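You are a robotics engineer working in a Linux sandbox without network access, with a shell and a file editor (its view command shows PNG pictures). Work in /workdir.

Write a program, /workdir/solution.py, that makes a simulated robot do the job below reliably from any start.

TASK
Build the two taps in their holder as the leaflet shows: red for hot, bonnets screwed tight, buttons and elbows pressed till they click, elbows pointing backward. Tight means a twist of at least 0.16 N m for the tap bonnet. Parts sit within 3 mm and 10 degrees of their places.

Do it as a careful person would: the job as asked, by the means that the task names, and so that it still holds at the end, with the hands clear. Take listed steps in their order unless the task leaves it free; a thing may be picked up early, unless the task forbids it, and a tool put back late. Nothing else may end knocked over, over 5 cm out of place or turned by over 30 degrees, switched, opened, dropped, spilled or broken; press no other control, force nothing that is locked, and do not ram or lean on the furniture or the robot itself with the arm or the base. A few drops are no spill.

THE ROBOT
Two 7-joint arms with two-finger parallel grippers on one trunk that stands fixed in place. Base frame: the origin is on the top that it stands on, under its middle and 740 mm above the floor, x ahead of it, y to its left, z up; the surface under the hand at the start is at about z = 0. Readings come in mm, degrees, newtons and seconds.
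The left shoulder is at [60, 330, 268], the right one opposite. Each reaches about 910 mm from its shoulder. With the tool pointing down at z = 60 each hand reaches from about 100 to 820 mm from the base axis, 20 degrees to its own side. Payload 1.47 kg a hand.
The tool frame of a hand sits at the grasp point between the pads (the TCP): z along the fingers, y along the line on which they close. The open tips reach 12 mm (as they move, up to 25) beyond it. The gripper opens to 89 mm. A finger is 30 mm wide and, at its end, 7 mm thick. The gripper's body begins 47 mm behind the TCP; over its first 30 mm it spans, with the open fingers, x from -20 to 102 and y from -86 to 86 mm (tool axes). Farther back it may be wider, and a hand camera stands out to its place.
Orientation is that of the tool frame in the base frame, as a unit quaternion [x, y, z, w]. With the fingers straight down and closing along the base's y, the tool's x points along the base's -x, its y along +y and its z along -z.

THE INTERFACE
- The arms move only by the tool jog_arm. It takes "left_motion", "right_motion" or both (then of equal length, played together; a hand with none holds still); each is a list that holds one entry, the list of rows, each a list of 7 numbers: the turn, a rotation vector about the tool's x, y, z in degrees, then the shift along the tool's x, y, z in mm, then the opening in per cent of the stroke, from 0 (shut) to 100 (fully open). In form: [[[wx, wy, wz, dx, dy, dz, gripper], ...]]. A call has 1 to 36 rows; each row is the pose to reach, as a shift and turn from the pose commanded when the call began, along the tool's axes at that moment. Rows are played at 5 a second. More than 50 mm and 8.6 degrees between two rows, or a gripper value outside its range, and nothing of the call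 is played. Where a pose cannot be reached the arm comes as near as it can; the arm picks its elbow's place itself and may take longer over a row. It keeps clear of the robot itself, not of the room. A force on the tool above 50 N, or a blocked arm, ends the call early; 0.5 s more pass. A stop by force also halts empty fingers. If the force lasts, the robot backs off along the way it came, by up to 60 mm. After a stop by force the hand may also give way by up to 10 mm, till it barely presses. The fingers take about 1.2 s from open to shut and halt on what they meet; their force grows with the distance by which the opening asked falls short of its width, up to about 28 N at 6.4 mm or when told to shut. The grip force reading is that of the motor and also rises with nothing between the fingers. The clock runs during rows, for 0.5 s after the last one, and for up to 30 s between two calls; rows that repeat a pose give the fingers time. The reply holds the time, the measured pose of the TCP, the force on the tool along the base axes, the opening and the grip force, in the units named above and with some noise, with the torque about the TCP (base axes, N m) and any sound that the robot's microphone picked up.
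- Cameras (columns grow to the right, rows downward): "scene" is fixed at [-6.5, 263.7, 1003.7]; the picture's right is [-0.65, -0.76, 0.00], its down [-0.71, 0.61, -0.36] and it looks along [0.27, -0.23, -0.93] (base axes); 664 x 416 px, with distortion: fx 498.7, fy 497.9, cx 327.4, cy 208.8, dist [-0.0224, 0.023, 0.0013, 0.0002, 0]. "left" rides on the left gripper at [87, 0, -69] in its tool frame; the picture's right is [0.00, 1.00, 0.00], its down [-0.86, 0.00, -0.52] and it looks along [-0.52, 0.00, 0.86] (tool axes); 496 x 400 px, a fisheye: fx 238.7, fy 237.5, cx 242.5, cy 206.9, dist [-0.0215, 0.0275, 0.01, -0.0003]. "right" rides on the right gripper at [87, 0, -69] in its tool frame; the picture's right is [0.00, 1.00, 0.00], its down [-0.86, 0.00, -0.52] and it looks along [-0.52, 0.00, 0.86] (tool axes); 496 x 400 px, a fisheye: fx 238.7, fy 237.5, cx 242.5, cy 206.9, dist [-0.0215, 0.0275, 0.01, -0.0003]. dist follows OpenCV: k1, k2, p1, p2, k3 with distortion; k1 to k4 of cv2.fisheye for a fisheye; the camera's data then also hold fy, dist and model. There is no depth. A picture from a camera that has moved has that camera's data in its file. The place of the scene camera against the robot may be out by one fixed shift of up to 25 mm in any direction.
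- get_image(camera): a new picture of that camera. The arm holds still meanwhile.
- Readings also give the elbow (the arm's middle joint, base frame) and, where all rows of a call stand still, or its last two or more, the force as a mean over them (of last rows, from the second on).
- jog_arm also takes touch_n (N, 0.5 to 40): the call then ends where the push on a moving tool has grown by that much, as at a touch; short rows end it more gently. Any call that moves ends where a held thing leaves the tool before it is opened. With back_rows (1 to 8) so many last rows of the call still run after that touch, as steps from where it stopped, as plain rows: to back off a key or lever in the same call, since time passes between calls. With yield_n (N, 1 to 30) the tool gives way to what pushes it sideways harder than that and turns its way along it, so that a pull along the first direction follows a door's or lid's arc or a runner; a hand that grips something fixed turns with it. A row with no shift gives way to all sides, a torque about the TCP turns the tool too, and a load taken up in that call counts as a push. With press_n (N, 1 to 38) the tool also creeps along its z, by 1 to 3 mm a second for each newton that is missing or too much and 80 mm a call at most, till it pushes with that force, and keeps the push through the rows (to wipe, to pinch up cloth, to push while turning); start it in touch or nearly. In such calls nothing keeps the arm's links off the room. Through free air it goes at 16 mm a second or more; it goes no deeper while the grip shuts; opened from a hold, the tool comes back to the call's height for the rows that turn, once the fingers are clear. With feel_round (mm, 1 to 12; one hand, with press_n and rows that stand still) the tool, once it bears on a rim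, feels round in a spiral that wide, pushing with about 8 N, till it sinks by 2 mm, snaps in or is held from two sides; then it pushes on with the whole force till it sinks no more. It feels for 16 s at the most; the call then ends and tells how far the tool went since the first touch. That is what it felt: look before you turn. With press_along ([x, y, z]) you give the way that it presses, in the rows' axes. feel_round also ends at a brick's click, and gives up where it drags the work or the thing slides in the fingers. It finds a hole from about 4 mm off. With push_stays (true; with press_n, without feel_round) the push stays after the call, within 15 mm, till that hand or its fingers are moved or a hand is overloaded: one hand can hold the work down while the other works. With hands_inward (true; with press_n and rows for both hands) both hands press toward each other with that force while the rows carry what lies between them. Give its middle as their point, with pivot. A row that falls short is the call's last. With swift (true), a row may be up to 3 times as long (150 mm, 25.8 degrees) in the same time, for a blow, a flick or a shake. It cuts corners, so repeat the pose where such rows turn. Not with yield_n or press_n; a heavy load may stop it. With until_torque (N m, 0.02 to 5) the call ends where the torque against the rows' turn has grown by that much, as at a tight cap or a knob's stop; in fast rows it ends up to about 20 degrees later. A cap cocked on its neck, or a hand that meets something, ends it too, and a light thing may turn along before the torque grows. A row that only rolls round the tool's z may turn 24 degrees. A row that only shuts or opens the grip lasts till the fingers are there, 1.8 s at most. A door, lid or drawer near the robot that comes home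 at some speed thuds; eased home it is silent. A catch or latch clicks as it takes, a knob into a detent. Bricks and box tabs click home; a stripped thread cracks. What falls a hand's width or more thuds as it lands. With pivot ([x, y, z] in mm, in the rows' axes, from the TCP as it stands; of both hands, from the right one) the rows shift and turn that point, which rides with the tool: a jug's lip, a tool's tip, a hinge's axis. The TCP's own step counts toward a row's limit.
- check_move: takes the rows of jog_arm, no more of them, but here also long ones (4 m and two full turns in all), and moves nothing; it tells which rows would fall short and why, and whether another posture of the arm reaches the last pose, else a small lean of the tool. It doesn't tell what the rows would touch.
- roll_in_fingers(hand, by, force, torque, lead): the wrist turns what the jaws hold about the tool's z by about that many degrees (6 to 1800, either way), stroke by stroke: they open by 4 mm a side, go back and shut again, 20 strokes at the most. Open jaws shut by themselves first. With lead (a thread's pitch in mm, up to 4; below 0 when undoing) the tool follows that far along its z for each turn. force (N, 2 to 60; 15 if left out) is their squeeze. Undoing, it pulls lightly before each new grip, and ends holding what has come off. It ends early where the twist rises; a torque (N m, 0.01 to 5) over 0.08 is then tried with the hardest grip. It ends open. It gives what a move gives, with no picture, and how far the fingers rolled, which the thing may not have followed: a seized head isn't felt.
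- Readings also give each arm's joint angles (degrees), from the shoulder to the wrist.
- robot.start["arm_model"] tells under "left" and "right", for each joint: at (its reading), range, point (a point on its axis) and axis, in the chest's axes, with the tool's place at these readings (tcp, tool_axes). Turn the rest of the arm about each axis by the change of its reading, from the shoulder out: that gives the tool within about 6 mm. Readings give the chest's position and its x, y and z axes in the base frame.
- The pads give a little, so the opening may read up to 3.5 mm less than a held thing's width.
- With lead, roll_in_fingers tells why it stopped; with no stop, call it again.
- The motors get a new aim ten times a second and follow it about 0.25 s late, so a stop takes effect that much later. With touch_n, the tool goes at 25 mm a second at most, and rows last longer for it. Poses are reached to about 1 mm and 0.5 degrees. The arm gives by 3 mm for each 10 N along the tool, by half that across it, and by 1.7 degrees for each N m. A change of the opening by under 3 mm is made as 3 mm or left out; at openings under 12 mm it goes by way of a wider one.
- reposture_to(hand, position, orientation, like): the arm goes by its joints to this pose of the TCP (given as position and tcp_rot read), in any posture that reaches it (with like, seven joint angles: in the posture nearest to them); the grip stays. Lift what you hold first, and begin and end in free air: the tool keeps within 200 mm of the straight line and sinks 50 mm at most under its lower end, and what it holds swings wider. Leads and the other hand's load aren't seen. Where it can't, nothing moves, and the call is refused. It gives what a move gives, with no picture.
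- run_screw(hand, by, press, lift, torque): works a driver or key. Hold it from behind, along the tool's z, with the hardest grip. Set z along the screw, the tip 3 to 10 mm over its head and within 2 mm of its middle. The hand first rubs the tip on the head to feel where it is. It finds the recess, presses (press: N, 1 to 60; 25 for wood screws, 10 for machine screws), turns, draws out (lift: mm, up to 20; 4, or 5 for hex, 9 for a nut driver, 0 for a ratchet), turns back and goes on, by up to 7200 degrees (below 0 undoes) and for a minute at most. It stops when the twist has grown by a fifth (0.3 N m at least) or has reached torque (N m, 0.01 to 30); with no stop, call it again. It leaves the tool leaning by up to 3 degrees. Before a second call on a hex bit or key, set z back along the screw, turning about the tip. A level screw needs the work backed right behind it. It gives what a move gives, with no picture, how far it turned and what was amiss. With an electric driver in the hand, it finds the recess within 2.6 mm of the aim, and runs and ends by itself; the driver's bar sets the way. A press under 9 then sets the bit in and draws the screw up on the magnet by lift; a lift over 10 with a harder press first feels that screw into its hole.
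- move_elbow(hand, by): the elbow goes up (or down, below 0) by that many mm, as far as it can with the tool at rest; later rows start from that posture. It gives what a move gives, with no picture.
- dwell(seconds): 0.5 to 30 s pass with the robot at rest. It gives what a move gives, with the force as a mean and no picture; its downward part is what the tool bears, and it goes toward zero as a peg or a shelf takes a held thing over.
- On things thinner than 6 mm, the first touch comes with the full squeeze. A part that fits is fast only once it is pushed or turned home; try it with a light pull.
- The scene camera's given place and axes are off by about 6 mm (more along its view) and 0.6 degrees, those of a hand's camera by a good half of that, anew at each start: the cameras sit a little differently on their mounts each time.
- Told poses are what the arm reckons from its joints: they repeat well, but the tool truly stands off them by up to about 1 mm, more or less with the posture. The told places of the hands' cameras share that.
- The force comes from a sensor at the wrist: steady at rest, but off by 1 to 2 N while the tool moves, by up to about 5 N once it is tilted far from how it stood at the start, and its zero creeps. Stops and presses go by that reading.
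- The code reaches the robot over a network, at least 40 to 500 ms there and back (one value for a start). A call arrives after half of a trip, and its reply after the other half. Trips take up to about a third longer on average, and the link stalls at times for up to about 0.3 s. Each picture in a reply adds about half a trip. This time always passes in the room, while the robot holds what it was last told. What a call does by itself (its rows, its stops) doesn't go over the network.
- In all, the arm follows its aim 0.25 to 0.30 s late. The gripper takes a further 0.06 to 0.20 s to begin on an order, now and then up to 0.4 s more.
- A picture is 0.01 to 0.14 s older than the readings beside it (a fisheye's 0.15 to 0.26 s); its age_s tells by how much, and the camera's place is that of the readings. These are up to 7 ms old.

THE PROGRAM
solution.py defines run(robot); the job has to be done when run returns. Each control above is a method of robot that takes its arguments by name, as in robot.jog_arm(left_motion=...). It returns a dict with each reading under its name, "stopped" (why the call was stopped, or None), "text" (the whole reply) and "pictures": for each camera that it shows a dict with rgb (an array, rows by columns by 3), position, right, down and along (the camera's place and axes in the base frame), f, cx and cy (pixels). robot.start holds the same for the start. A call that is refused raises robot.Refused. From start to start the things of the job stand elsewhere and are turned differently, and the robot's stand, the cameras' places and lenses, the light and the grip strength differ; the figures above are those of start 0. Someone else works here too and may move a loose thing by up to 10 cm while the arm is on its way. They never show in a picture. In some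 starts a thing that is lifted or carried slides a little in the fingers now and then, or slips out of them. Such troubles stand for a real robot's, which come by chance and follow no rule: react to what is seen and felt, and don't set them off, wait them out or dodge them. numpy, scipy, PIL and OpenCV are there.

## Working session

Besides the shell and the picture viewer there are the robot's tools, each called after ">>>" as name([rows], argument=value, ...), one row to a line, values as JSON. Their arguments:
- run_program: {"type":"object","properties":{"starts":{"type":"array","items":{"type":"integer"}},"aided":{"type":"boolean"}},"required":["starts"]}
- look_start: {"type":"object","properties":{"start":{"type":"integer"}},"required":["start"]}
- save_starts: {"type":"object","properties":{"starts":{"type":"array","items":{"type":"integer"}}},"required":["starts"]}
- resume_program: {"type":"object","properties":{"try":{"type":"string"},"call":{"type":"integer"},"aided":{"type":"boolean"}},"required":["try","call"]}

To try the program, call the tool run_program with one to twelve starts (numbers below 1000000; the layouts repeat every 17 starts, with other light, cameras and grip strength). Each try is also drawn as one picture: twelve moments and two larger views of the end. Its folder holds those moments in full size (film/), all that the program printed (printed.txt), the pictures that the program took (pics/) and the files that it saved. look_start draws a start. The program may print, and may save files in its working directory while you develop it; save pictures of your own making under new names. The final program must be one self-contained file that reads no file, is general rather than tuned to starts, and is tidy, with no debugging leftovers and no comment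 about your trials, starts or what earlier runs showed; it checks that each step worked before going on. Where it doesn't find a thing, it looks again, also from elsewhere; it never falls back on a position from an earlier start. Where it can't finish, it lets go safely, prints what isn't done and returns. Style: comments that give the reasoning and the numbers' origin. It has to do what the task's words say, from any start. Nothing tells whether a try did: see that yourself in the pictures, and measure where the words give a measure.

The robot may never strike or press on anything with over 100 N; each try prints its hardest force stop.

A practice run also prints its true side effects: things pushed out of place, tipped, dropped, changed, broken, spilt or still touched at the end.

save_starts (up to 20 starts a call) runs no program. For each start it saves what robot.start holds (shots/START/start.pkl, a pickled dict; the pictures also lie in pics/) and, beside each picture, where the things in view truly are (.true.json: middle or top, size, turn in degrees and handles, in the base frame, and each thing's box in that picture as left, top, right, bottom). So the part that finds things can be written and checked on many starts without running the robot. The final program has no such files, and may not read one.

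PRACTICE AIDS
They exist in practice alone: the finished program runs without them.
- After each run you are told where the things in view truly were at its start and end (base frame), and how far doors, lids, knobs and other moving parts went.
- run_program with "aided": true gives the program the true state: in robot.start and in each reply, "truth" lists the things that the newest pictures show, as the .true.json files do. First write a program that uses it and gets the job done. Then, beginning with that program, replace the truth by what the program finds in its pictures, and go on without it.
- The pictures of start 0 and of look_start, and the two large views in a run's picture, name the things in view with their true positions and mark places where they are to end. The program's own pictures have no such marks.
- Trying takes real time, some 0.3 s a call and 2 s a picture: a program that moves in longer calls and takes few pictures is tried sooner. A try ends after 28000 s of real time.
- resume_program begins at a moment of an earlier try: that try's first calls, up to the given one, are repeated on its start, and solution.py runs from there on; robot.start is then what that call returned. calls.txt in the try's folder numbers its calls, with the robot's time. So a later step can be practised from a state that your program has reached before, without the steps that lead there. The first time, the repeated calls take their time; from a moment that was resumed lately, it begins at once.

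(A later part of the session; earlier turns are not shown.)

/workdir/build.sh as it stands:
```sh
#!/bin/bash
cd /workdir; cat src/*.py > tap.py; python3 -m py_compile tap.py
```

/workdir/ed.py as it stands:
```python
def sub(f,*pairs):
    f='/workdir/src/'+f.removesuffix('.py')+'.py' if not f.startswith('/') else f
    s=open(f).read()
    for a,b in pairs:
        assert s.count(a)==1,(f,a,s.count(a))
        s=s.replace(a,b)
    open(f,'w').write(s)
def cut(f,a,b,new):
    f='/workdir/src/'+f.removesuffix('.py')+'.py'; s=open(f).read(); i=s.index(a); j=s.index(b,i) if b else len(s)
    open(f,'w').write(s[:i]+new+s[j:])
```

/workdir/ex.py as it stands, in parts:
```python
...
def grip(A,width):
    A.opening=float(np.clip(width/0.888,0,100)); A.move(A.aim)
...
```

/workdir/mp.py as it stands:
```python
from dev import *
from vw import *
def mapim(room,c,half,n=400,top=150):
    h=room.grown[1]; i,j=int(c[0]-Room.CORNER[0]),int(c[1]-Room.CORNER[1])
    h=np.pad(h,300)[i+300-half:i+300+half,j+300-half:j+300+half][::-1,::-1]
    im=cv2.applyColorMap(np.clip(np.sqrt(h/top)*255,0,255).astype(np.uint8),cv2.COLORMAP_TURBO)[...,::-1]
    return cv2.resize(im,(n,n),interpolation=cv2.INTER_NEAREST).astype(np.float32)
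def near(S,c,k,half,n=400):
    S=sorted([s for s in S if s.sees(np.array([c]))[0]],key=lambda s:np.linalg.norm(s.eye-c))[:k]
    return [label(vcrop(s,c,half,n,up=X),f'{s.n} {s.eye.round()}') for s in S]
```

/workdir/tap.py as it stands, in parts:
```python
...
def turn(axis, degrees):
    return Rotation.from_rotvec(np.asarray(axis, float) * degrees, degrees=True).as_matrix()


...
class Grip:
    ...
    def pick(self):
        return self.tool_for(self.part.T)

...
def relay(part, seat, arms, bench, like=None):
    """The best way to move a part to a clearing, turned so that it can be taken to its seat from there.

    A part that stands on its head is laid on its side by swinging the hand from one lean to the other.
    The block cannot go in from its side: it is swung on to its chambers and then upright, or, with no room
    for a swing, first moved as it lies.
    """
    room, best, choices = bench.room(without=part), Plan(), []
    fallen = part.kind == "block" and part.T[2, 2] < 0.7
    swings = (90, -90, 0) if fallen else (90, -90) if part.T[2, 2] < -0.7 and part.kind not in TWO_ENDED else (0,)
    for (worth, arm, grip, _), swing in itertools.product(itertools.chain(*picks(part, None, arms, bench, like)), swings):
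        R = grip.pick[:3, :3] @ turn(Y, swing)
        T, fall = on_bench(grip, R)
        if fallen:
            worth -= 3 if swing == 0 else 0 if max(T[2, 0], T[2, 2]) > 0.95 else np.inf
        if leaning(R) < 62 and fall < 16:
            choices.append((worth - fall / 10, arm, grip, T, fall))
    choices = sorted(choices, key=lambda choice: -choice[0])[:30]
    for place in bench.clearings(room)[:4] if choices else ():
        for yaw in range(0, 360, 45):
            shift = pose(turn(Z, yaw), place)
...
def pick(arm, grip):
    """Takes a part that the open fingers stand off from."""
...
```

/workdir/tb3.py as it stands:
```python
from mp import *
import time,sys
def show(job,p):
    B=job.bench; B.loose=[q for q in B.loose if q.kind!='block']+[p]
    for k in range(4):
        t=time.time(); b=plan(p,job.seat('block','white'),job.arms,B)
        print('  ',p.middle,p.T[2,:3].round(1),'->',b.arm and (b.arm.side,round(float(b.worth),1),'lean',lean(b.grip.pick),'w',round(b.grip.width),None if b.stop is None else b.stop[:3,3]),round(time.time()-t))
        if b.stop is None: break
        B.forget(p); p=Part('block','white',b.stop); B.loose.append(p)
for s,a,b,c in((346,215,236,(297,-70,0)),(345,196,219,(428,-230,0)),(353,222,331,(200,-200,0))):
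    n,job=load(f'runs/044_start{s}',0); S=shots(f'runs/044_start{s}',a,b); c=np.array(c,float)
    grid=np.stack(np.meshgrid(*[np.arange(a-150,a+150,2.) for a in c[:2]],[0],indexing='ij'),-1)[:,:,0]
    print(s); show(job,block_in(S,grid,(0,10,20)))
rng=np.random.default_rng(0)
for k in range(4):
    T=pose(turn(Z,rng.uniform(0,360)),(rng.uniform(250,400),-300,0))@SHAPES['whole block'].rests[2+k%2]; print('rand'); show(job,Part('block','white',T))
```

```bash
cd /workdir; python3 - <<'E'
from ed import *
sub('65_grasp',('''        R = grip.pick[:3, :3] @ turn(Y, swing)
''','''        R = turn(Z, 90 * (fallen and swing == 0)) @ grip.pick[:3, :3] @ turn(Y, swing)
'''),('for a swing, first moved as it lies.','for a swing, first moved and turned as it lies.'))
E
./build.sh; python3 tb3.py | tail -14 | head -8
```

```text
   [ 291.6 -298.7   27.3] [1. 0. 0.] -> ('right', 7.1, 'lean', -30, 'w', 18, array([ 291.5, -320.4,    0. ])) 17
   [ 300.  -310.5   34.5] [0. 0. 1.] -> ('left', 8.2, 'lean', 0, 'w', 8, None) 0
rand
   [ 253.4 -299.8   21.5] [-0.  0. -1.] -> ('right', 4.9, 'lean', -30, 'w', 18, array([ 296.7, -298. ,   56. ])) 14
   [ 300.  -310.5   21.5] [-0. -0. -1.] -> ('right', 7.7, 'lean', -30, 'w', 18, array([ 291.2, -277.2,   14.3])) 7
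   [ 300.  -310.5   27.3] [ 1. -0. -0.] -> ('right', 7.4, 'lean', -30, 'w', 18, array([ 303.3, -323.1,    0. ])) 7
   [ 300.  -310.5   34.5] [ 0. -0.  1.] -> ('left', 8.0, 'lean', 0, 'w', 8, None) 0
rand
```

>>> run_program(starts=[360,361,362,363,364,365], aided=true)

```text
start 360: the program ran to its end; ended at 1753 s after 1274 calls; force stops 0; side effects: none; picture: runs/048_start360/film.png
truly, at the start (base frame, mm): tap block middle [201.0, -121.0, 28.0], turned 179.0 degrees; valve seal middle [161.0, 312.0, 6.0], turned 104.0 degrees; red plunger middle [431.0, 327.0, 29.0], turned -31.0 degrees; spring middle [256.0, 279.0, 13.0], turned -71.0 degrees; brass washer middle [375.0, 285.0, 16.0], turned -90.0 degrees; valve seal middle [427.0, 47.0, 6.0], turned -100.0 degrees; blue plunger middle [145.0, 86.0, 23.0], turned 102.0 degrees; spring middle [354.0, -100.0, 7.0], turned -178.0 degrees; brass washer middle [375.0, 225.0, 16.0], turned -90.0 degrees; tap bonnet middle [363.0, -170.0, 12.0], turned 49.0 degrees; red push button middle [369.0, 179.0, 10.0], turned 44.0 degrees; red hose elbow middle [471.0, -276.0, 8.0], turned -119.0 degrees; tap bonnet middle [536.0, -218.0, 12.0], turned 5.0 degrees; blue push button middle [483.0, 301.0, 7.0], turned 72.0 degrees; blue hose elbow middle [401.0, -349.0, 8.0], turned -137.0 degrees; tap leaflet middle [603.0, 38.0, 133.0], turned -85.0 degrees
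truly, at the end (base frame, mm): tap block middle [320.0, 31.0, 38.0], turned -90.0 degrees; valve seal middle [161.0, 312.0, 6.0], turned 104.0 degrees; red plunger middle [431.0, 327.0, 29.0], turned -31.0 degrees; spring middle [256.0, 279.0, 13.0], turned -71.0 degrees; brass washer middle [375.0, 285.0, 16.0], turned -90.0 degrees; valve seal middle [427.0, 47.0, 6.0], turned -99.0 degrees; blue plunger middle [145.0, 86.0, 23.0], turned 102.0 degrees; brass washer middle [375.0, 225.0, 16.0], turned -90.0 degrees; tap bonnet middle [363.0, -170.0, 12.0], turned 49.0 degrees; red push button middle [369.0, 179.0, 10.0], turned 44.0 degrees; red hose elbow middle [471.0, -276.0, 8.0], turned -119.0 degrees; tap bonnet middle [536.0, -218.0, 12.0], turned 5.0 degrees; blue push button middle [483.0, 301.0, 7.0], turned 72.0 degrees; blue hose elbow middle [401.0, -349.0, 8.0], turned -137.0 degrees; filter housing middle [268.0, 492.0, 58.0], turned -90.0 degrees; filter housing middle [363.0, 492.0, 58.0], turned -90.0 degrees
The block: it is not on its seat.
The block: dropped.
The block: dropped.
The block: it was not found.
The block: it was not found.
The block: the block does not go in.
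The block: the block does not go in.
The block: it is not on its seat.
block in

start 361: the program ran to its end; ended at 333 s after 222 calls; force stops 0; side effects: none; picture: runs/048_start361/film.png
truly, at the start (base frame, mm): tap block middle [195.0, -229.0, 28.0], turned 56.0 degrees; valve seal middle [62.0, 430.0, 6.0], turned -59.0 degrees; red plunger middle [570.0, 296.0, 23.0], turned 97.0 degrees; spring middle [491.0, 295.0, 7.0], turned 32.0 degrees; brass washer middle [311.0, 324.0, 16.0], turned -84.0 degrees; valve seal middle [131.0, 92.0, 6.0], turned -120.0 degrees; blue plunger middle [403.0, 169.0, 23.0], turned -147.0 degrees; spring middle [287.0, 457.0, 7.0], turned 65.0 degrees; brass washer middle [317.0, 265.0, 16.0], turned -84.0 degrees; tap bonnet middle [76.0, 65.0, 12.0], turned 64.0 degrees; red push button middle [73.0, 190.0, 7.0], turned -140.0 degrees; red hose elbow middle [389.0, 35.0, 8.0], turned -121.0 degrees; tap bonnet middle [283.0, -23.0, 12.0], turned -29.0 degrees; blue push button middle [226.0, 268.0, 13.0], turned 29.0 degrees; blue hose elbow middle [120.0, -14.0, 8.0], turned -164.0 degrees; tap leaflet middle [558.0, 28.0, 133.0], turned -93.0 degrees
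truly, at the end (base frame, mm): tap block middle [282.0, 72.0, 38.0], turned -107.0 degrees; valve seal middle [62.0, 430.0, 6.0], turned -59.0 degrees; red plunger middle [570.0, 296.0, 23.0], turned 97.0 degrees; spring middle [491.0, 295.0, 7.0], turned 32.0 degrees; brass washer middle [311.0, 324.0, 16.0], turned -84.0 degrees; valve seal middle [131.0, 92.0, 6.0], turned -120.0 degrees; blue plunger middle [403.0, 169.0, 23.0], turned -147.0 degrees; spring middle [287.0, 457.0, 7.0], turned 65.0 degrees; brass washer middle [317.0, 265.0, 16.0], turned -84.0 degrees; tap bonnet middle [76.0, 65.0, 12.0], turned 64.0 degrees; red push button middle [73.0, 190.0, 7.0], turned -140.0 degrees; red hose elbow middle [389.0, 35.0, 8.0], turned -121.0 degrees; tap bonnet middle [283.0, -23.0, 12.0], turned -29.0 degrees; blue push button middle [226.0, 268.0, 13.0], turned 29.0 degrees; blue hose elbow middle [120.0, -14.0, 8.0], turned -164.0 degrees; filter housing middle [313.0, 542.0, 58.0], turned -90.0 degrees
block in

start 362: the program ran to its end; ended at 604 s after 407 calls; force stops 0; side effects: none; picture: runs/048_start362/film.png
truly, at the start (base frame, mm): tap block middle [402.0, -325.0, 28.0], turned 75.0 degrees; valve seal middle [426.0, 136.0, 6.0], turned -66.0 degrees; red plunger middle [212.0, 79.0, 23.0], turned 58.0 degrees; spring middle [441.0, 219.0, 13.0], turned -130.0 degrees; brass washer middle [375.0, 285.0, 16.0], turned -90.0 degrees; valve seal middle [215.0, 2.0, 6.0], turned 161.0 degrees; blue plunger middle [486.0, 406.0, 23.0], turned 3.0 degrees; spring middle [403.0, 422.0, 7.0], turned -3.0 degrees; brass washer middle [375.0, 225.0, 16.0], turned -90.0 degrees; tap bonnet middle [150.0, 37.0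, 12.0], turned -44.0 degrees; red push button middle [288.0, 173.0, 7.0], turned -68.0 degrees; red hose elbow middle [119.0, -163.0, 8.0], turned 84.0 degrees; tap bonnet middle [289.0, -191.0, 12.0], turned 138.0 degrees; blue push button middle [164.0, 277.0, 7.0], turned 107.0 degrees; blue hose elbow middle [404.0, -30.0, 8.0], turned 149.0 degrees; parts board middle [348.0, 285.0, 7.0], turned -90.0 degrees
truly, at the end (base frame, mm): tap block middle [321.0, 30.0, 38.0], turned -90.0 degrees; valve seal middle [426.0, 136.0, 6.0], turned -66.0 degrees; red plunger middle [212.0, 79.0, 23.0], turned 58.0 degrees; spring middle [441.0, 219.0, 13.0], turned -130.0 degrees; brass washer middle [375.0, 285.0, 16.0], turned -90.0 degrees; valve seal middle [215.0, 2.0, 6.0], turned 161.0 degrees; blue plunger middle [486.0, 406.0, 23.0], turned 3.0 degrees; spring middle [403.0, 422.0, 7.0], turned -3.0 degrees; brass washer middle [375.0, 225.0, 16.0], turned -90.0 degrees; tap bonnet middle [150.0, 37.0, 12.0], turned -44.0 degrees; red push button middle [288.0, 173.0, 7.0], turned -68.0 degrees; red hose elbow middle [119.0, -163.0, 8.0], turned 84.0 degrees; tap bonnet middle [289.0, -191.0, 12.0], turned 138.0 degrees; blue push button middle [164.0, 277.0, 7.0], turned 107.0 degrees; blue hose elbow middle [381.0, -21.0, 12.0], turned 17.0 degrees; filter housing middle [268.0, 492.0, 58.0], turned -90.0 degrees
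The block: dropped.
The block: dropped.
The block: it is not on its seat.
block in

start 363: the program ran to its end; ended at 1233 s after 723 calls; force stops 0; side effects: none; picture: runs/048_start363/film.png
truly, at the start (base frame, mm): tap block middle [240.0, -308.0, 28.0], turned -150.0 degrees; valve seal middle [128.0, 168.0, 6.0], turned 108.0 degrees; red plunger middle [492.0, 304.0, 23.0], turned -44.0 degrees; spring middle [122.0, 134.0, 7.0], turned 103.0 degrees; brass washer middle [396.0, 176.0, 16.0], turned -89.0 degrees; valve seal middle [460.0, -113.0, 6.0], turned 103.0 degrees; blue plunger middle [242.0, 50.0, 23.0], turned -103.0 degrees; spring middle [109.0, 88.0, 7.0], turned 108.0 degrees; brass washer middle [397.0, 116.0, 16.0], turned -89.0 degrees; tap bonnet middle [289.0, -484.0, 12.0], turned -31.0 degrees; red push button middle [356.0, 87.0, 13.0], turned -12.0 degrees; red hose elbow middle [462.0, -226.0, 8.0], turned -92.0 degrees; tap bonnet middle [186.0, -67.0, 12.0], turned 74.0 degrees; blue push button middle [447.0, -22.0, 7.0], turned 90.0 degrees; blue hose elbow middle [362.0, -181.0, 8.0], turned -69.0 degrees; tap leaflet middle [620.0, -128.0, 133.0], turned -89.0 degrees
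truly, at the end (base frame, mm): tap block middle [320.0, -70.0, 38.0], turned -90.0 degrees; valve seal middle [128.0, 168.0, 6.0], turned 108.0 degrees; red plunger middle [492.0, 304.0, 23.0], turned -44.0 degrees; spring middle [122.0, 134.0, 7.0], turned 103.0 degrees; brass washer middle [396.0, 176.0, 16.0], turned -89.0 degrees; valve seal middle [460.0, -113.0, 6.0], turned 103.0 degrees; blue plunger middle [242.0, 50.0, 23.0], turned -103.0 degrees; spring middle [109.0, 88.0, 7.0], turned 108.0 degrees; brass washer middle [397.0, 116.0, 16.0], turned -89.0 degrees; tap bonnet middle [289.0, -484.0, 12.0], turned -31.0 degrees; red push button middle [356.0, 87.0, 13.0], turned -12.0 degrees; red hose elbow middle [462.0, -226.0, 8.0], turned -92.0 degrees; tap bonnet middle [186.0, -66.0, 12.0], turned 72.0 degrees; blue push button middle [447.0, -22.0, 7.0], turned 90.0 degrees; blue hose elbow middle [362.0, -181.0, 8.0], turned -69.0 degrees; white cartridge middle [258.0, 482.0, 35.0], turned -90.0 degrees
The block: it is not on its seat.
The block: dropped.
The block: it slipped out of the fingers.
The block: it is not on its seat.
block in

start 364: the program ran to its end; ended at 2390 s after 1396 calls; force stops 0; side effects: none; picture: runs/048_start364/film.png
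truly, at the start (base frame, mm): tap block middle [386.0, -120.0, 28.0], turned -104.0 degrees; valve seal middle [438.0, 118.0, 6.0], turned -48.0 degrees; red plunger middle [506.0, 374.0, 23.0], turned 96.0 degrees; spring middle [193.0, 235.0, 7.0], turned -64.0 degrees; brass washer middle [375.0, 285.0, 16.0], turned -90.0 degrees; valve seal middle [284.0, -109.0, 6.0], turned -34.0 degrees; blue plunger middle [345.0, 415.0, 23.0], turned -144.0 degrees; spring middle [220.0, 102.0, 7.0], turned -17.0 degrees; brass washer middle [375.0, 225.0, 16.0], turned -90.0 degrees; tap bonnet middle [577.0, -318.0, 12.0], turned 111.0 degrees; red push button middle [179.0, 174.0, 7.0], turned 165.0 degrees; red hose elbow middle [289.0, -210.0, 8.0], turned -2.0 degrees; tap bonnet middle [312.0, -403.0, 12.0], turned 176.0 degrees; blue push button middle [249.0, 358.0, 13.0], turned -166.0 degrees; blue hose elbow middle [462.0, -352.0, 8.0], turned 86.0 degrees; parts board middle [348.0, 285.0, 7.0], turned -90.0 degrees
truly, at the end (base frame, mm): tap block middle [331.0, 21.0, 47.0], turned -87.0 degrees; valve seal middle [438.0, 118.0, 6.0], turned -48.0 degrees; red plunger middle [506.0, 374.0, 23.0], turned 96.0 degrees; spring middle [193.0, 235.0, 7.0], turned -64.0 degrees; brass washer middle [375.0, 285.0, 16.0], turned -90.0 degrees; valve seal middle [284.0, -109.0, 6.0], turned -34.0 degrees; blue plunger middle [345.0, 415.0, 23.0], turned -144.0 degrees; spring middle [220.0, 102.0, 7.0], turned -17.0 degrees; brass washer middle [375.0, 225.0, 16.0], turned -90.0 degrees; red push button middle [179.0, 174.0, 7.0], turned 165.0 degrees; red hose elbow middle [289.0, -210.0, 8.0], turned -2.0 degrees; tap bonnet middle [312.0, -403.0, 12.0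], turned 176.0 degrees; blue push button middle [249.0, 358.0, 13.0], turned -166.0 degrees; blue hose elbow middle [462.0, -352.0, 8.0], turned 86.0 degrees; filter housing middle [268.0, 492.0, 58.0], turned -90.0 degrees; filter housing middle [363.0, 492.0, 58.0], turned -90.0 degrees
The block: dropped.
The block: it slipped out of the fingers.
The block: it is not on its seat.
The block: it was not found.
The block: it was not found.
The block: it was not found.
The block: it was not found.
The block: it was not found.
Stopped the block could not be fitted

start 365: the program ran to its end; ended at 900 s after 578 calls; force stops 0; side effects: none; picture: runs/048_start365/film.png
truly, at the start (base frame, mm): tap block middle [342.0, -110.0, 28.0], turned -165.0 degrees; valve seal middle [430.0, 25.0, 6.0], turned -160.0 degrees; red plunger middle [405.0, 428.0, 23.0], turned -152.0 degrees; spring middle [317.0, 207.0, 13.0], turned 58.0 degrees; brass washer middle [367.0, 278.0, 16.0], turned -92.0 degrees; valve seal middle [437.0, 291.0, 12.0], turned -66.0 degrees; blue plunger middle [197.0, 160.0, 23.0], turned 70.0 degrees; spring middle [337.0, 340.0, 13.0], turned -135.0 degrees; brass washer middle [365.0, 218.0, 16.0], turned -92.0 degrees; tap bonnet middle [249.0, -257.0, 12.0], turned 121.0 degrees; red push button middle [467.0, 94.0, 7.0], turned -21.0 degrees; red hose elbow middle [506.0, -259.0, 8.0], turned 70.0 degrees; tap bonnet middle [428.0, -239.0, 12.0], turned -103.0 degrees; blue push button middle [295.0, 388.0, 7.0], turned -90.0 degrees; blue hose elbow middle [338.0, -268.0, 8.0], turned -79.0 degrees; tap leaflet middle [613.0, 26.0, 133.0], turned -87.0 degrees
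truly, at the end (base frame, mm): tap block middle [320.0, 30.0, 38.0], turned -90.0 degrees; valve seal middle [430.0, 25.0, 6.0], turned -160.0 degrees; red plunger middle [405.0, 428.0, 23.0], turned -152.0 degrees; spring middle [317.0, 207.0, 13.0], turned 58.0 degrees; brass washer middle [367.0, 278.0, 16.0], turned -92.0 degrees; valve seal middle [437.0, 291.0, 12.0], turned -66.0 degrees; blue plunger middle [197.0, 160.0, 23.0], turned 70.0 degrees; spring middle [337.0, 340.0, 13.0], turned -135.0 degrees; brass washer middle [365.0, 218.0, 16.0], turned -92.0 degrees; tap bonnet middle [249.0, -257.0, 12.0], turned 121.0 degrees; red push button middle [467.0, 94.0, 7.0], turned -21.0 degrees; red hose elbow middle [533.0, -249.0, 9.0], turned -10.0 degrees; tap bonnet middle [429.0, -247.0, 12.0], turned -106.0 degrees; blue push button middle [295.0, 388.0, 7.0], turned -90.0 degrees; blue hose elbow middle [338.0, -268.0, 8.0], turned -79.0 degrees; filter housing middle [268.0, 492.0, 58.0], turned -90.0 degrees
The block: it is not on its seat.
The block: it is not on its seat.
The block: dropped.
block in
```

```bash
cd /workdir; ls runs | tail -20; wc -l src/*.py tap.py
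```

```text
043_start339
044_start341
044_start342
044_start343
044_start345
044_start346
044_start348
044_start349
044_start351
044_start353
044_start355
045_start348
046_start348
047_start348
048_start360
048_start361
048_start362
048_start363
048_start364
048_start365
    70 src/10_base.py
   196 src/20_camera.py
   103 src/25_hand.py
   404 src/30_arm.py
   111 src/40_parts.py
    68 src/50_holder.py
    86 src/55_clutter.py
   419 src/60_finding.py
   273 src/65_grasp.py
   150 src/70_survey.py
   155 src/75_handling.py
   260 src/80_job.py
  2295 tap.py
  4590 total
```

```bash
cd /workdir; for s in 360 361 364; do echo == $s; cat runs/048_start$s/printed.txt | cut -c1-220 | head -40; done; grep -l ELBOW runs/048_*/log.txt
```

```text
== 360
The block: it is not on its seat.
The block: dropped.
The block: dropped.
The block: it was not found.
The block: it was not found.
The block: the block does not go in.
The block: the block does not go in.
The block: it is not on its seat.
block in
== 361
block in
== 364
The block: dropped.
The block: it slipped out of the fingers.
The block: it is not on its seat.
The block: it was not found.
The block: it was not found.
The block: it was not found.
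The block: it was not found.
The block: it was not found.
Stopped the block could not be fitted
runs/048_start360/log.txt
runs/048_start363/log.txt
runs/048_start364/log.txt
```

```bash
cd /workdir; cat bdrops.py; cat dev.py; grep ELBOW runs/048_*/log.txt | cut -c1-250 | head -20
```

```text
"""Test only: the block is let fall several times on its way, and then fitted."""
import dev
from dev import *
def go(robot,job,count,seed):
    rng=np.random.default_rng(seed); left=[count]; creep=Arm.creep
    def drop(arm):
        left[0]-=1; log('DROP',arm.pose[:3,3]); arm.fingers(60); arm.fingers(0); raise Trouble('dropped')
    def creep2(arm,route):
        if left[0]<=0 or abs(arm.width-8)>2: return creep(arm,route)
        k=len(route) if rng.random()<.5 or len(route)<8 else int(rng.integers(3,len(route)))
        if not creep(arm,route[:k]): return False
        if rng.random()<.6: arm.move(arm.aim@pose(turn(Y,0)@turn(X,rng.choice([-1,1])*rng.uniform(5,25))))
        drop(arm)
    Arm.creep=creep2
    job.fit(*STEPS[0])
def run(robot):
    hook(); robot=Proxy(robot); job=Job(robot)
    try:
        tap.survey(job.arms,job.bench); go(robot,job,3,int(robot.start['pictures']['left']['rgb'].sum())%9999); print('block in')
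    except FAULTS as e: print('Stopped',e); log(traceback.format_exc())
    job.clear_hands(); finish()
"""Development harness: logs to log.txt, compares with truth, saves state for resuming."""
import sys,pickle,time,copy,traceback,glob,os,functools
import tap
from tap import *
np.set_printoptions(precision=1,suppress=True,linewidth=220)
class G: n=0; t=0; truth=[]; job=None; shots=[]; f=None; reply={}
def log(*a):
    if G.f is None: G.f=open('log.txt','w')
    print(f'{G.n:4d}',*a,file=G.f,flush=True)
class Proxy:
    def __init__(s,r): s._r=r; s.start=r.start; s.Refused=r.Refused
    def __getattr__(s,k):
        f=getattr(s._r,k)
        def call(**kw):
            G.n+=1
            try: r=f(**kw)
            except s.Refused as e: log('REFUSED',k,str(e)[:200]); raise
            G.t=r.get('t',G.t); G.reply=r
            if r.get('truth'): t=r['truth']; G.truth=t.get('things',t) if isinstance(t,dict) else t
            for side in('left','right'):
                e=r.get(side+'_elbow'); q=r.get(side+'_joint angles')
                if e and (e[2]<400 or abs(q[2])>60 or abs(q[6])>172) and (side+'_motion' in kw or kw.get('hand')==side): log('   ELBOW',k,side,e,np.round(q))
            if r.get('stopped') or r.get('heard'):
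                side='left' if 'left_motion' in kw or kw.get('hand')=='left' else 'right'
                log('   *',k,(r.get('stopped') or '')[:70],r.get('heard') or '',r.get(side+'_contact_force'))
            return r
        return call
def true(kind,p):
    c=[t for t in G.truth if kind in t['name']]
    return min(c,key=lambda t:np.linalg.norm(np.array(t['centre'])-p)) if c else None
def centre(part):
    z={'plunger':23,'bonnet':12,'block':28,'elbow':13.5}.get(part.kind,part.shape.middle[2])
    return placed(part.T,np.array([22.5*(part.kind=='block')+8*(part.kind=='elbow'),0,z]))
def vs(part,R=np.eye(3)):
    t=true(part.kind,part.middle)
    return '' if t is None else f"true-est {(np.array(t['centre'])-centre(part))@R} tilt {t['tilt']}/{np.degrees(np.arccos(part.T[2,2].clip(-1,1))):.0f}"
def wrapf(owner,name,after=None,before=None):
    f=getattr(owner,name)
    @functools.wraps(f)
    def g(*a,**k):
        if before: before(*a,**k)
        try: r=f(*a,**k)
        except Exception as e:
            if not getattr(e,'told',0): e.told=1; log('TROUBLE in',name,e if isinstance(e,Trouble) else traceback.format_exc())
            raise
        if after: after(r,*a,**k)
        return r
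    setattr(owner,name,g)
lean=lambda T:round(np.degrees(np.arcsin(T[2,0].clip(-1,1))))
def shot_after(r,s,*a):
    m=copy.copy(s); m.rgb=None; m.n=G.n; s.n=G.n; G.shots.append(m)
Part.__getstate__=lambda s:{k:v for k,v in s.__dict__.items() if k!='shape'}
def _set(s,d): s.__dict__.update(d); s.shape=SHAPES[s.kind]
Part.__setstate__=_set
def save(job,kind,tap_):
    k=len(job.done); log(f'==== {k} {kind} {tap_} t{G.t:.0f} cpu{time.process_time():.0f}')
    b=copy.copy(job.bench); b.fixed=None
    if not os.path.exists('clutter.pkl'): pickle.dump([c.astype(np.float32) for c in b.clutter],open('clutter.pkl','wb'))
    b.clutter=None
    arms=[{a:v for a,v in A.__dict__.items() if a not in('robot','other')} for A in job.arms]
    pickle.dump((G.n,b,arms,{a:v for a,v in job.__dict__.items() if a not in('robot','arms','bench')}),open(f'state{k:02d}.pkl','wb'))
    pickle.dump(G.shots,open('shots.pkl','wb'))
def load(folder,k,robot=None):
    n,b,arms,rest=pickle.load(open(f'{folder}/state{k:02d}.pkl','rb'))
    job=Job.__new__(Job); job.doubted=np.zeros(3); job.__dict__.update(rest); job.robot=robot; job.arms=[]
    for d in arms:
        A=Arm.__new__(Arm); A.__dict__.update(d); A.robot=robot; job.arms.append(A)
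    job.arms[0].other,job.arms[1].other=job.arms[::-1]
    job.clicks=[]
    for a in job.arms: a.clicks=job.clicks; a.barred=[]; a.resting=(np.r_[a.body(a.rest_q[None])[0],placed(a.rest,HAND_BALLS[:,:3])][None],np.r_[BODY[:,4],HAND_BALLS[:,3]])
    fresh=Bench(job.arms)
    for a,v in fresh.__dict__.items(): b.__dict__.setdefault(a,v)
    b.fixed=fresh.fixed; b.clutter=[c.astype(float) for c in pickle.load(open(f'{folder}/clutter.pkl','rb'))]; job.bench=b
    if len(b.clutter)==7: b.clutter[3]=b.clutter[3][b.clutter[3][:,1]>b.holder[1,3]+225]
    c=b.clutter[0]
    if len(b.clutter)<5:
        m,size,ang=cv2.minAreaRect(c[:,:2].astype(np.float32)); u=turn(Z,ang+90*(size[1]>size[0]))[:2,0]
        b.clutter[0]=c[np.abs((c[:,:2]-m)@u)<215.5]
    return n,job
def shots(folder,a=0,b=10**9):
    out=[]
    files=sorted((f for f in glob.glob(f'{folder}/pics/*.png') if not os.path.basename(f).startswith('000')),key=lambda f:int(os.path.basename(f).split('_')[0]))
    meta=pickle.load(open(f'{folder}/shots.pkl','rb'))
    for s,f in zip(meta,files[len(files)-len(meta):]):
        if a<=s.n<=b:
            s.rgb=cv2.imread(f)[...,::-1].astype(np.float32); out.append(s)
    return out
def hook():
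    wrapf(Shot,'__init__',shot_after)
    wrapf(Job,'fit',before=save)
    wrapf(Arm,'reposture',lambda r,A,q:r or log('   repost failed',A.side,A.q.round(),q.round()))
    wrapf(Arm,'travel')
    wrapf(Arm,'move',lambda r,A,*p,**k:r=='fell short' and log('   fell short',A.side,(np.linalg.inv(p[-1])@A.pose)[:3,3],'at',A.pose[:3,3],A.q.round()))
    wrapf(tap,'calibrate',lambda r,arm,sh:log('cal',arm.side,len(sh),arm.mount,arm.holder[:3,3]))
    wrapf(tap,'survey',lambda r,arms,b:log('found',sorted((p.kind[:4]+p.colour[0]) for p in b.loose),[round(float(s.score),2) for s in b.specks if s.score>.2]))
    wrapf(tap,'look_round',lambda r,arm,b,p,d,c,R:len(r)<c and log(' views',len(r),'of',c))
    wrapf(tap,'inspect',lambda r,arm,b,p,R:log(' inspect',arm.side,p.kind,p.middle,'GONE' if r is None else f'score {r.score:.2f} moved {r.middle-p.middle} {vs(r)}'))
    wrapf(tap,'search',lambda r,arms,b,p:log(' search',p,[(q.kind,q.middle.round()) for q in b.loose]))
    wrapf(tap,'pick',lambda r,arm,g:log(' picked',arm.side,'lean',lean(g.pick),'w',round(g.worth,1),'width',arm.width,'grip at',placed(g.held,np.mean(GRIPS[g.part.kind][:2])*Z)))
    wrapf(tap,'put_down',lambda r,arm,g,T,room:log(' put down',T[:3,3]))
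    wrapf(tap,'has_slid',lambda r,arm,g:log(' in hand',r,'w',arm.width,'lean',lean(arm.pose),vs(Part(g.part.kind,g.part.colour,arm.pose@g.held),arm.pose[:3,:3])))
    def at_let(arm,g):
        T=np.linalg.inv(arm.holder)@arm.pose@g.held; log(' let go at',T[:3,3],'F',arm.force,'w',arm.width)
    wrapf(tap,'let_go',before=at_let)
    for n in('insert','carry','find','upright'): wrapf(tap,n)
    wrapf(Job,'sits',lambda r,job,k,t:r is None and log(' NOT SEATED'))
    wrapf(tap,'press',lambda r,arm,T,m,room:log(' press',arm.clicks,arm.force))
    def looked(r,job,kind,tp):
        p=r; H=np.linalg.inv(job.arm.holder); T=None if p is None else H@p.T
        log(' look',kind,'block',job.block[:3,3],rotvec(job.block[:3,:3]),'part',None if p is None else f'{T[:3,3]} rot {rotvec(T[:3,:3])} score {p.score:.2f} {vs(p)}','stem',job.stems.get(tp) if kind in('plunger','spring','washer') else '')
    wrapf(Job,'look',looked)
    wrapf(Job,'screw',lambda r,job,tp,h:log(' screwed',r))
    wrapf(Job,'aim_elbow',lambda r,job,tp,spin:log(' turned elbow',round(spin)))
def finish():
    log(f'END t{G.t:.0f} cpu{time.process_time():.0f}'); pickle.dump(G.shots,open('shots.pkl','wb'))
def run(robot):
    hook()
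    try: tap.run(Proxy(robot))
    except Exception: log(traceback.format_exc()); print('CRASH',traceback.format_exc()[-150:])
    finish()
def resume(robot,folder,k,last=15):
    hook(); robot=Proxy(robot); G.n,job=load('/workdir/runs/'+folder,k,robot)
    try:
        for step in STEPS[k:last]: job.fit(*step)
        print('done')
    except Trouble as e: print('Stopped',e)
    except Exception: log(traceback.format_exc()); print('CRASH',traceback.format_exc()[-150:])
    try: job.clear_hands()
    finally: finish()
def resume_any(robot,folder,k,last=15):
    """Resumes in the middle of step k, with the state from its beginning and the arms as they now stand."""
    hook(); robot=Proxy(robot); G.n,job=load('/workdir/runs/'+folder,k,robot)
    for a in job.arms:
        a.read(dict(robot.start,stopped=None)); a.aim=a.pose; a.opening=a.width if a.width>3 else 0.0
        a.parked=np.linalg.norm(a.pose[:3,3]-a.rest[:3,3])<10
    log([(a.side,a.parked,a.width) for a in job.arms])
    try:
        for step in STEPS[k:last]: job.fit(*step)
        print('done')
    except Trouble as e: print('Stopped',e)
    except Exception: log(traceback.format_exc()); print('CRASH',traceback.format_exc()[-150:])
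    try: job.clear_hands()
    finally: finish()
runs/048_start360/log.txt:1177    ELBOW reposture_to right [52.1, -626.1, 242.0] [  81. -102.  -48.  175.  -49.  106.  157.]
runs/048_start360/log.txt:1178    ELBOW jog_arm right [50.9, -626.0, 241.9] [  81. -102.  -48.  175.  -49.  106.  156.]
runs/048_start363/log.txt: 199    ELBOW jog_arm left [92.9, 255.9, 554.1] [ 70.   6.  -6. 134. -24.  35. 172.]
runs/048_start363/log.txt: 200    ELBOW jog_arm left [92.9, 255.9, 554.1] [ 70.   6.  -6. 134. -24.  35. 172.]
runs/048_start363/log.txt: 202    ELBOW jog_arm left [92.9, 255.9, 554.1] [ 70.   6.  -6. 134. -24.  35. 172.]
runs/048_start363/log.txt: 205    ELBOW jog_arm left [92.9, 255.9, 554.1] [ 70.   6.  -6. 134. -24.  35. 172.]
runs/048_start363/log.txt: 497    ELBOW reposture_to left [154.0, 74.9, 389.1] [70. 56.  1. 55. -1. 69. 50.]
runs/048_start363/log.txt: 498    ELBOW jog_arm left [154.0, 74.9, 389.1] [70. 56.  1. 55. -1. 69. 50.]
runs/048_start363/log.txt: 499    ELBOW jog_arm left [154.1, 73.0, 386.0] [70. 56.  1. 55. -1. 68. 50.]
runs/048_start363/log.txt: 502    ELBOW jog_arm left [155.9, 70.1, 377.1] [70. 58.  1. 57. -1. 64. 50.]
runs/048_start363/log.txt: 503    ELBOW jog_arm left [155.9, 70.1, 377.1] [70. 58.  1. 57. -1. 64. 50.]
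runs/048_start363/log.txt: 505    ELBOW jog_arm left [153.0, 75.9, 392.1] [70. 55.  1. 53. -1. 72. 51.]
runs/048_start363/log.txt: 596    ELBOW reposture_to right [-165.9, -521.0, 295.2] [ 32. -91. -51. 171. -51.  97.  13.]
runs/048_start363/log.txt: 597    ELBOW jog_arm right [-166.9, -520.1, 294.0] [ 32. -91. -51. 172. -52.  96.  13.]
runs/048_start363/log.txt: 677    ELBOW reposture_to left [123.1, 59.0, 373.1] [ 78.  59.  -3.  39.   3.  82. 106.]
runs/048_start364/log.txt: 322    ELBOW reposture_to right [-211.0, -287.1, 383.1] [ -4. -76.  24. 153.  26. 102.  -2.]
runs/048_start364/log.txt: 324    ELBOW reposture_to right [-225.0, -391.0, 328.8] [ 20. -85.  46. 171.  46.  92.  66.]
runs/048_start364/log.txt: 367    ELBOW reposture_to right [53.2, -625.7, 300.0] [ 81. -90. -48. 171. -49.  96.  -8.]
runs/048_start364/log.txt: 368    ELBOW jog_arm right [52.8, -626.2, 300.9] [ 81. -90. -48. 171. -49.  96.  -8.]
```

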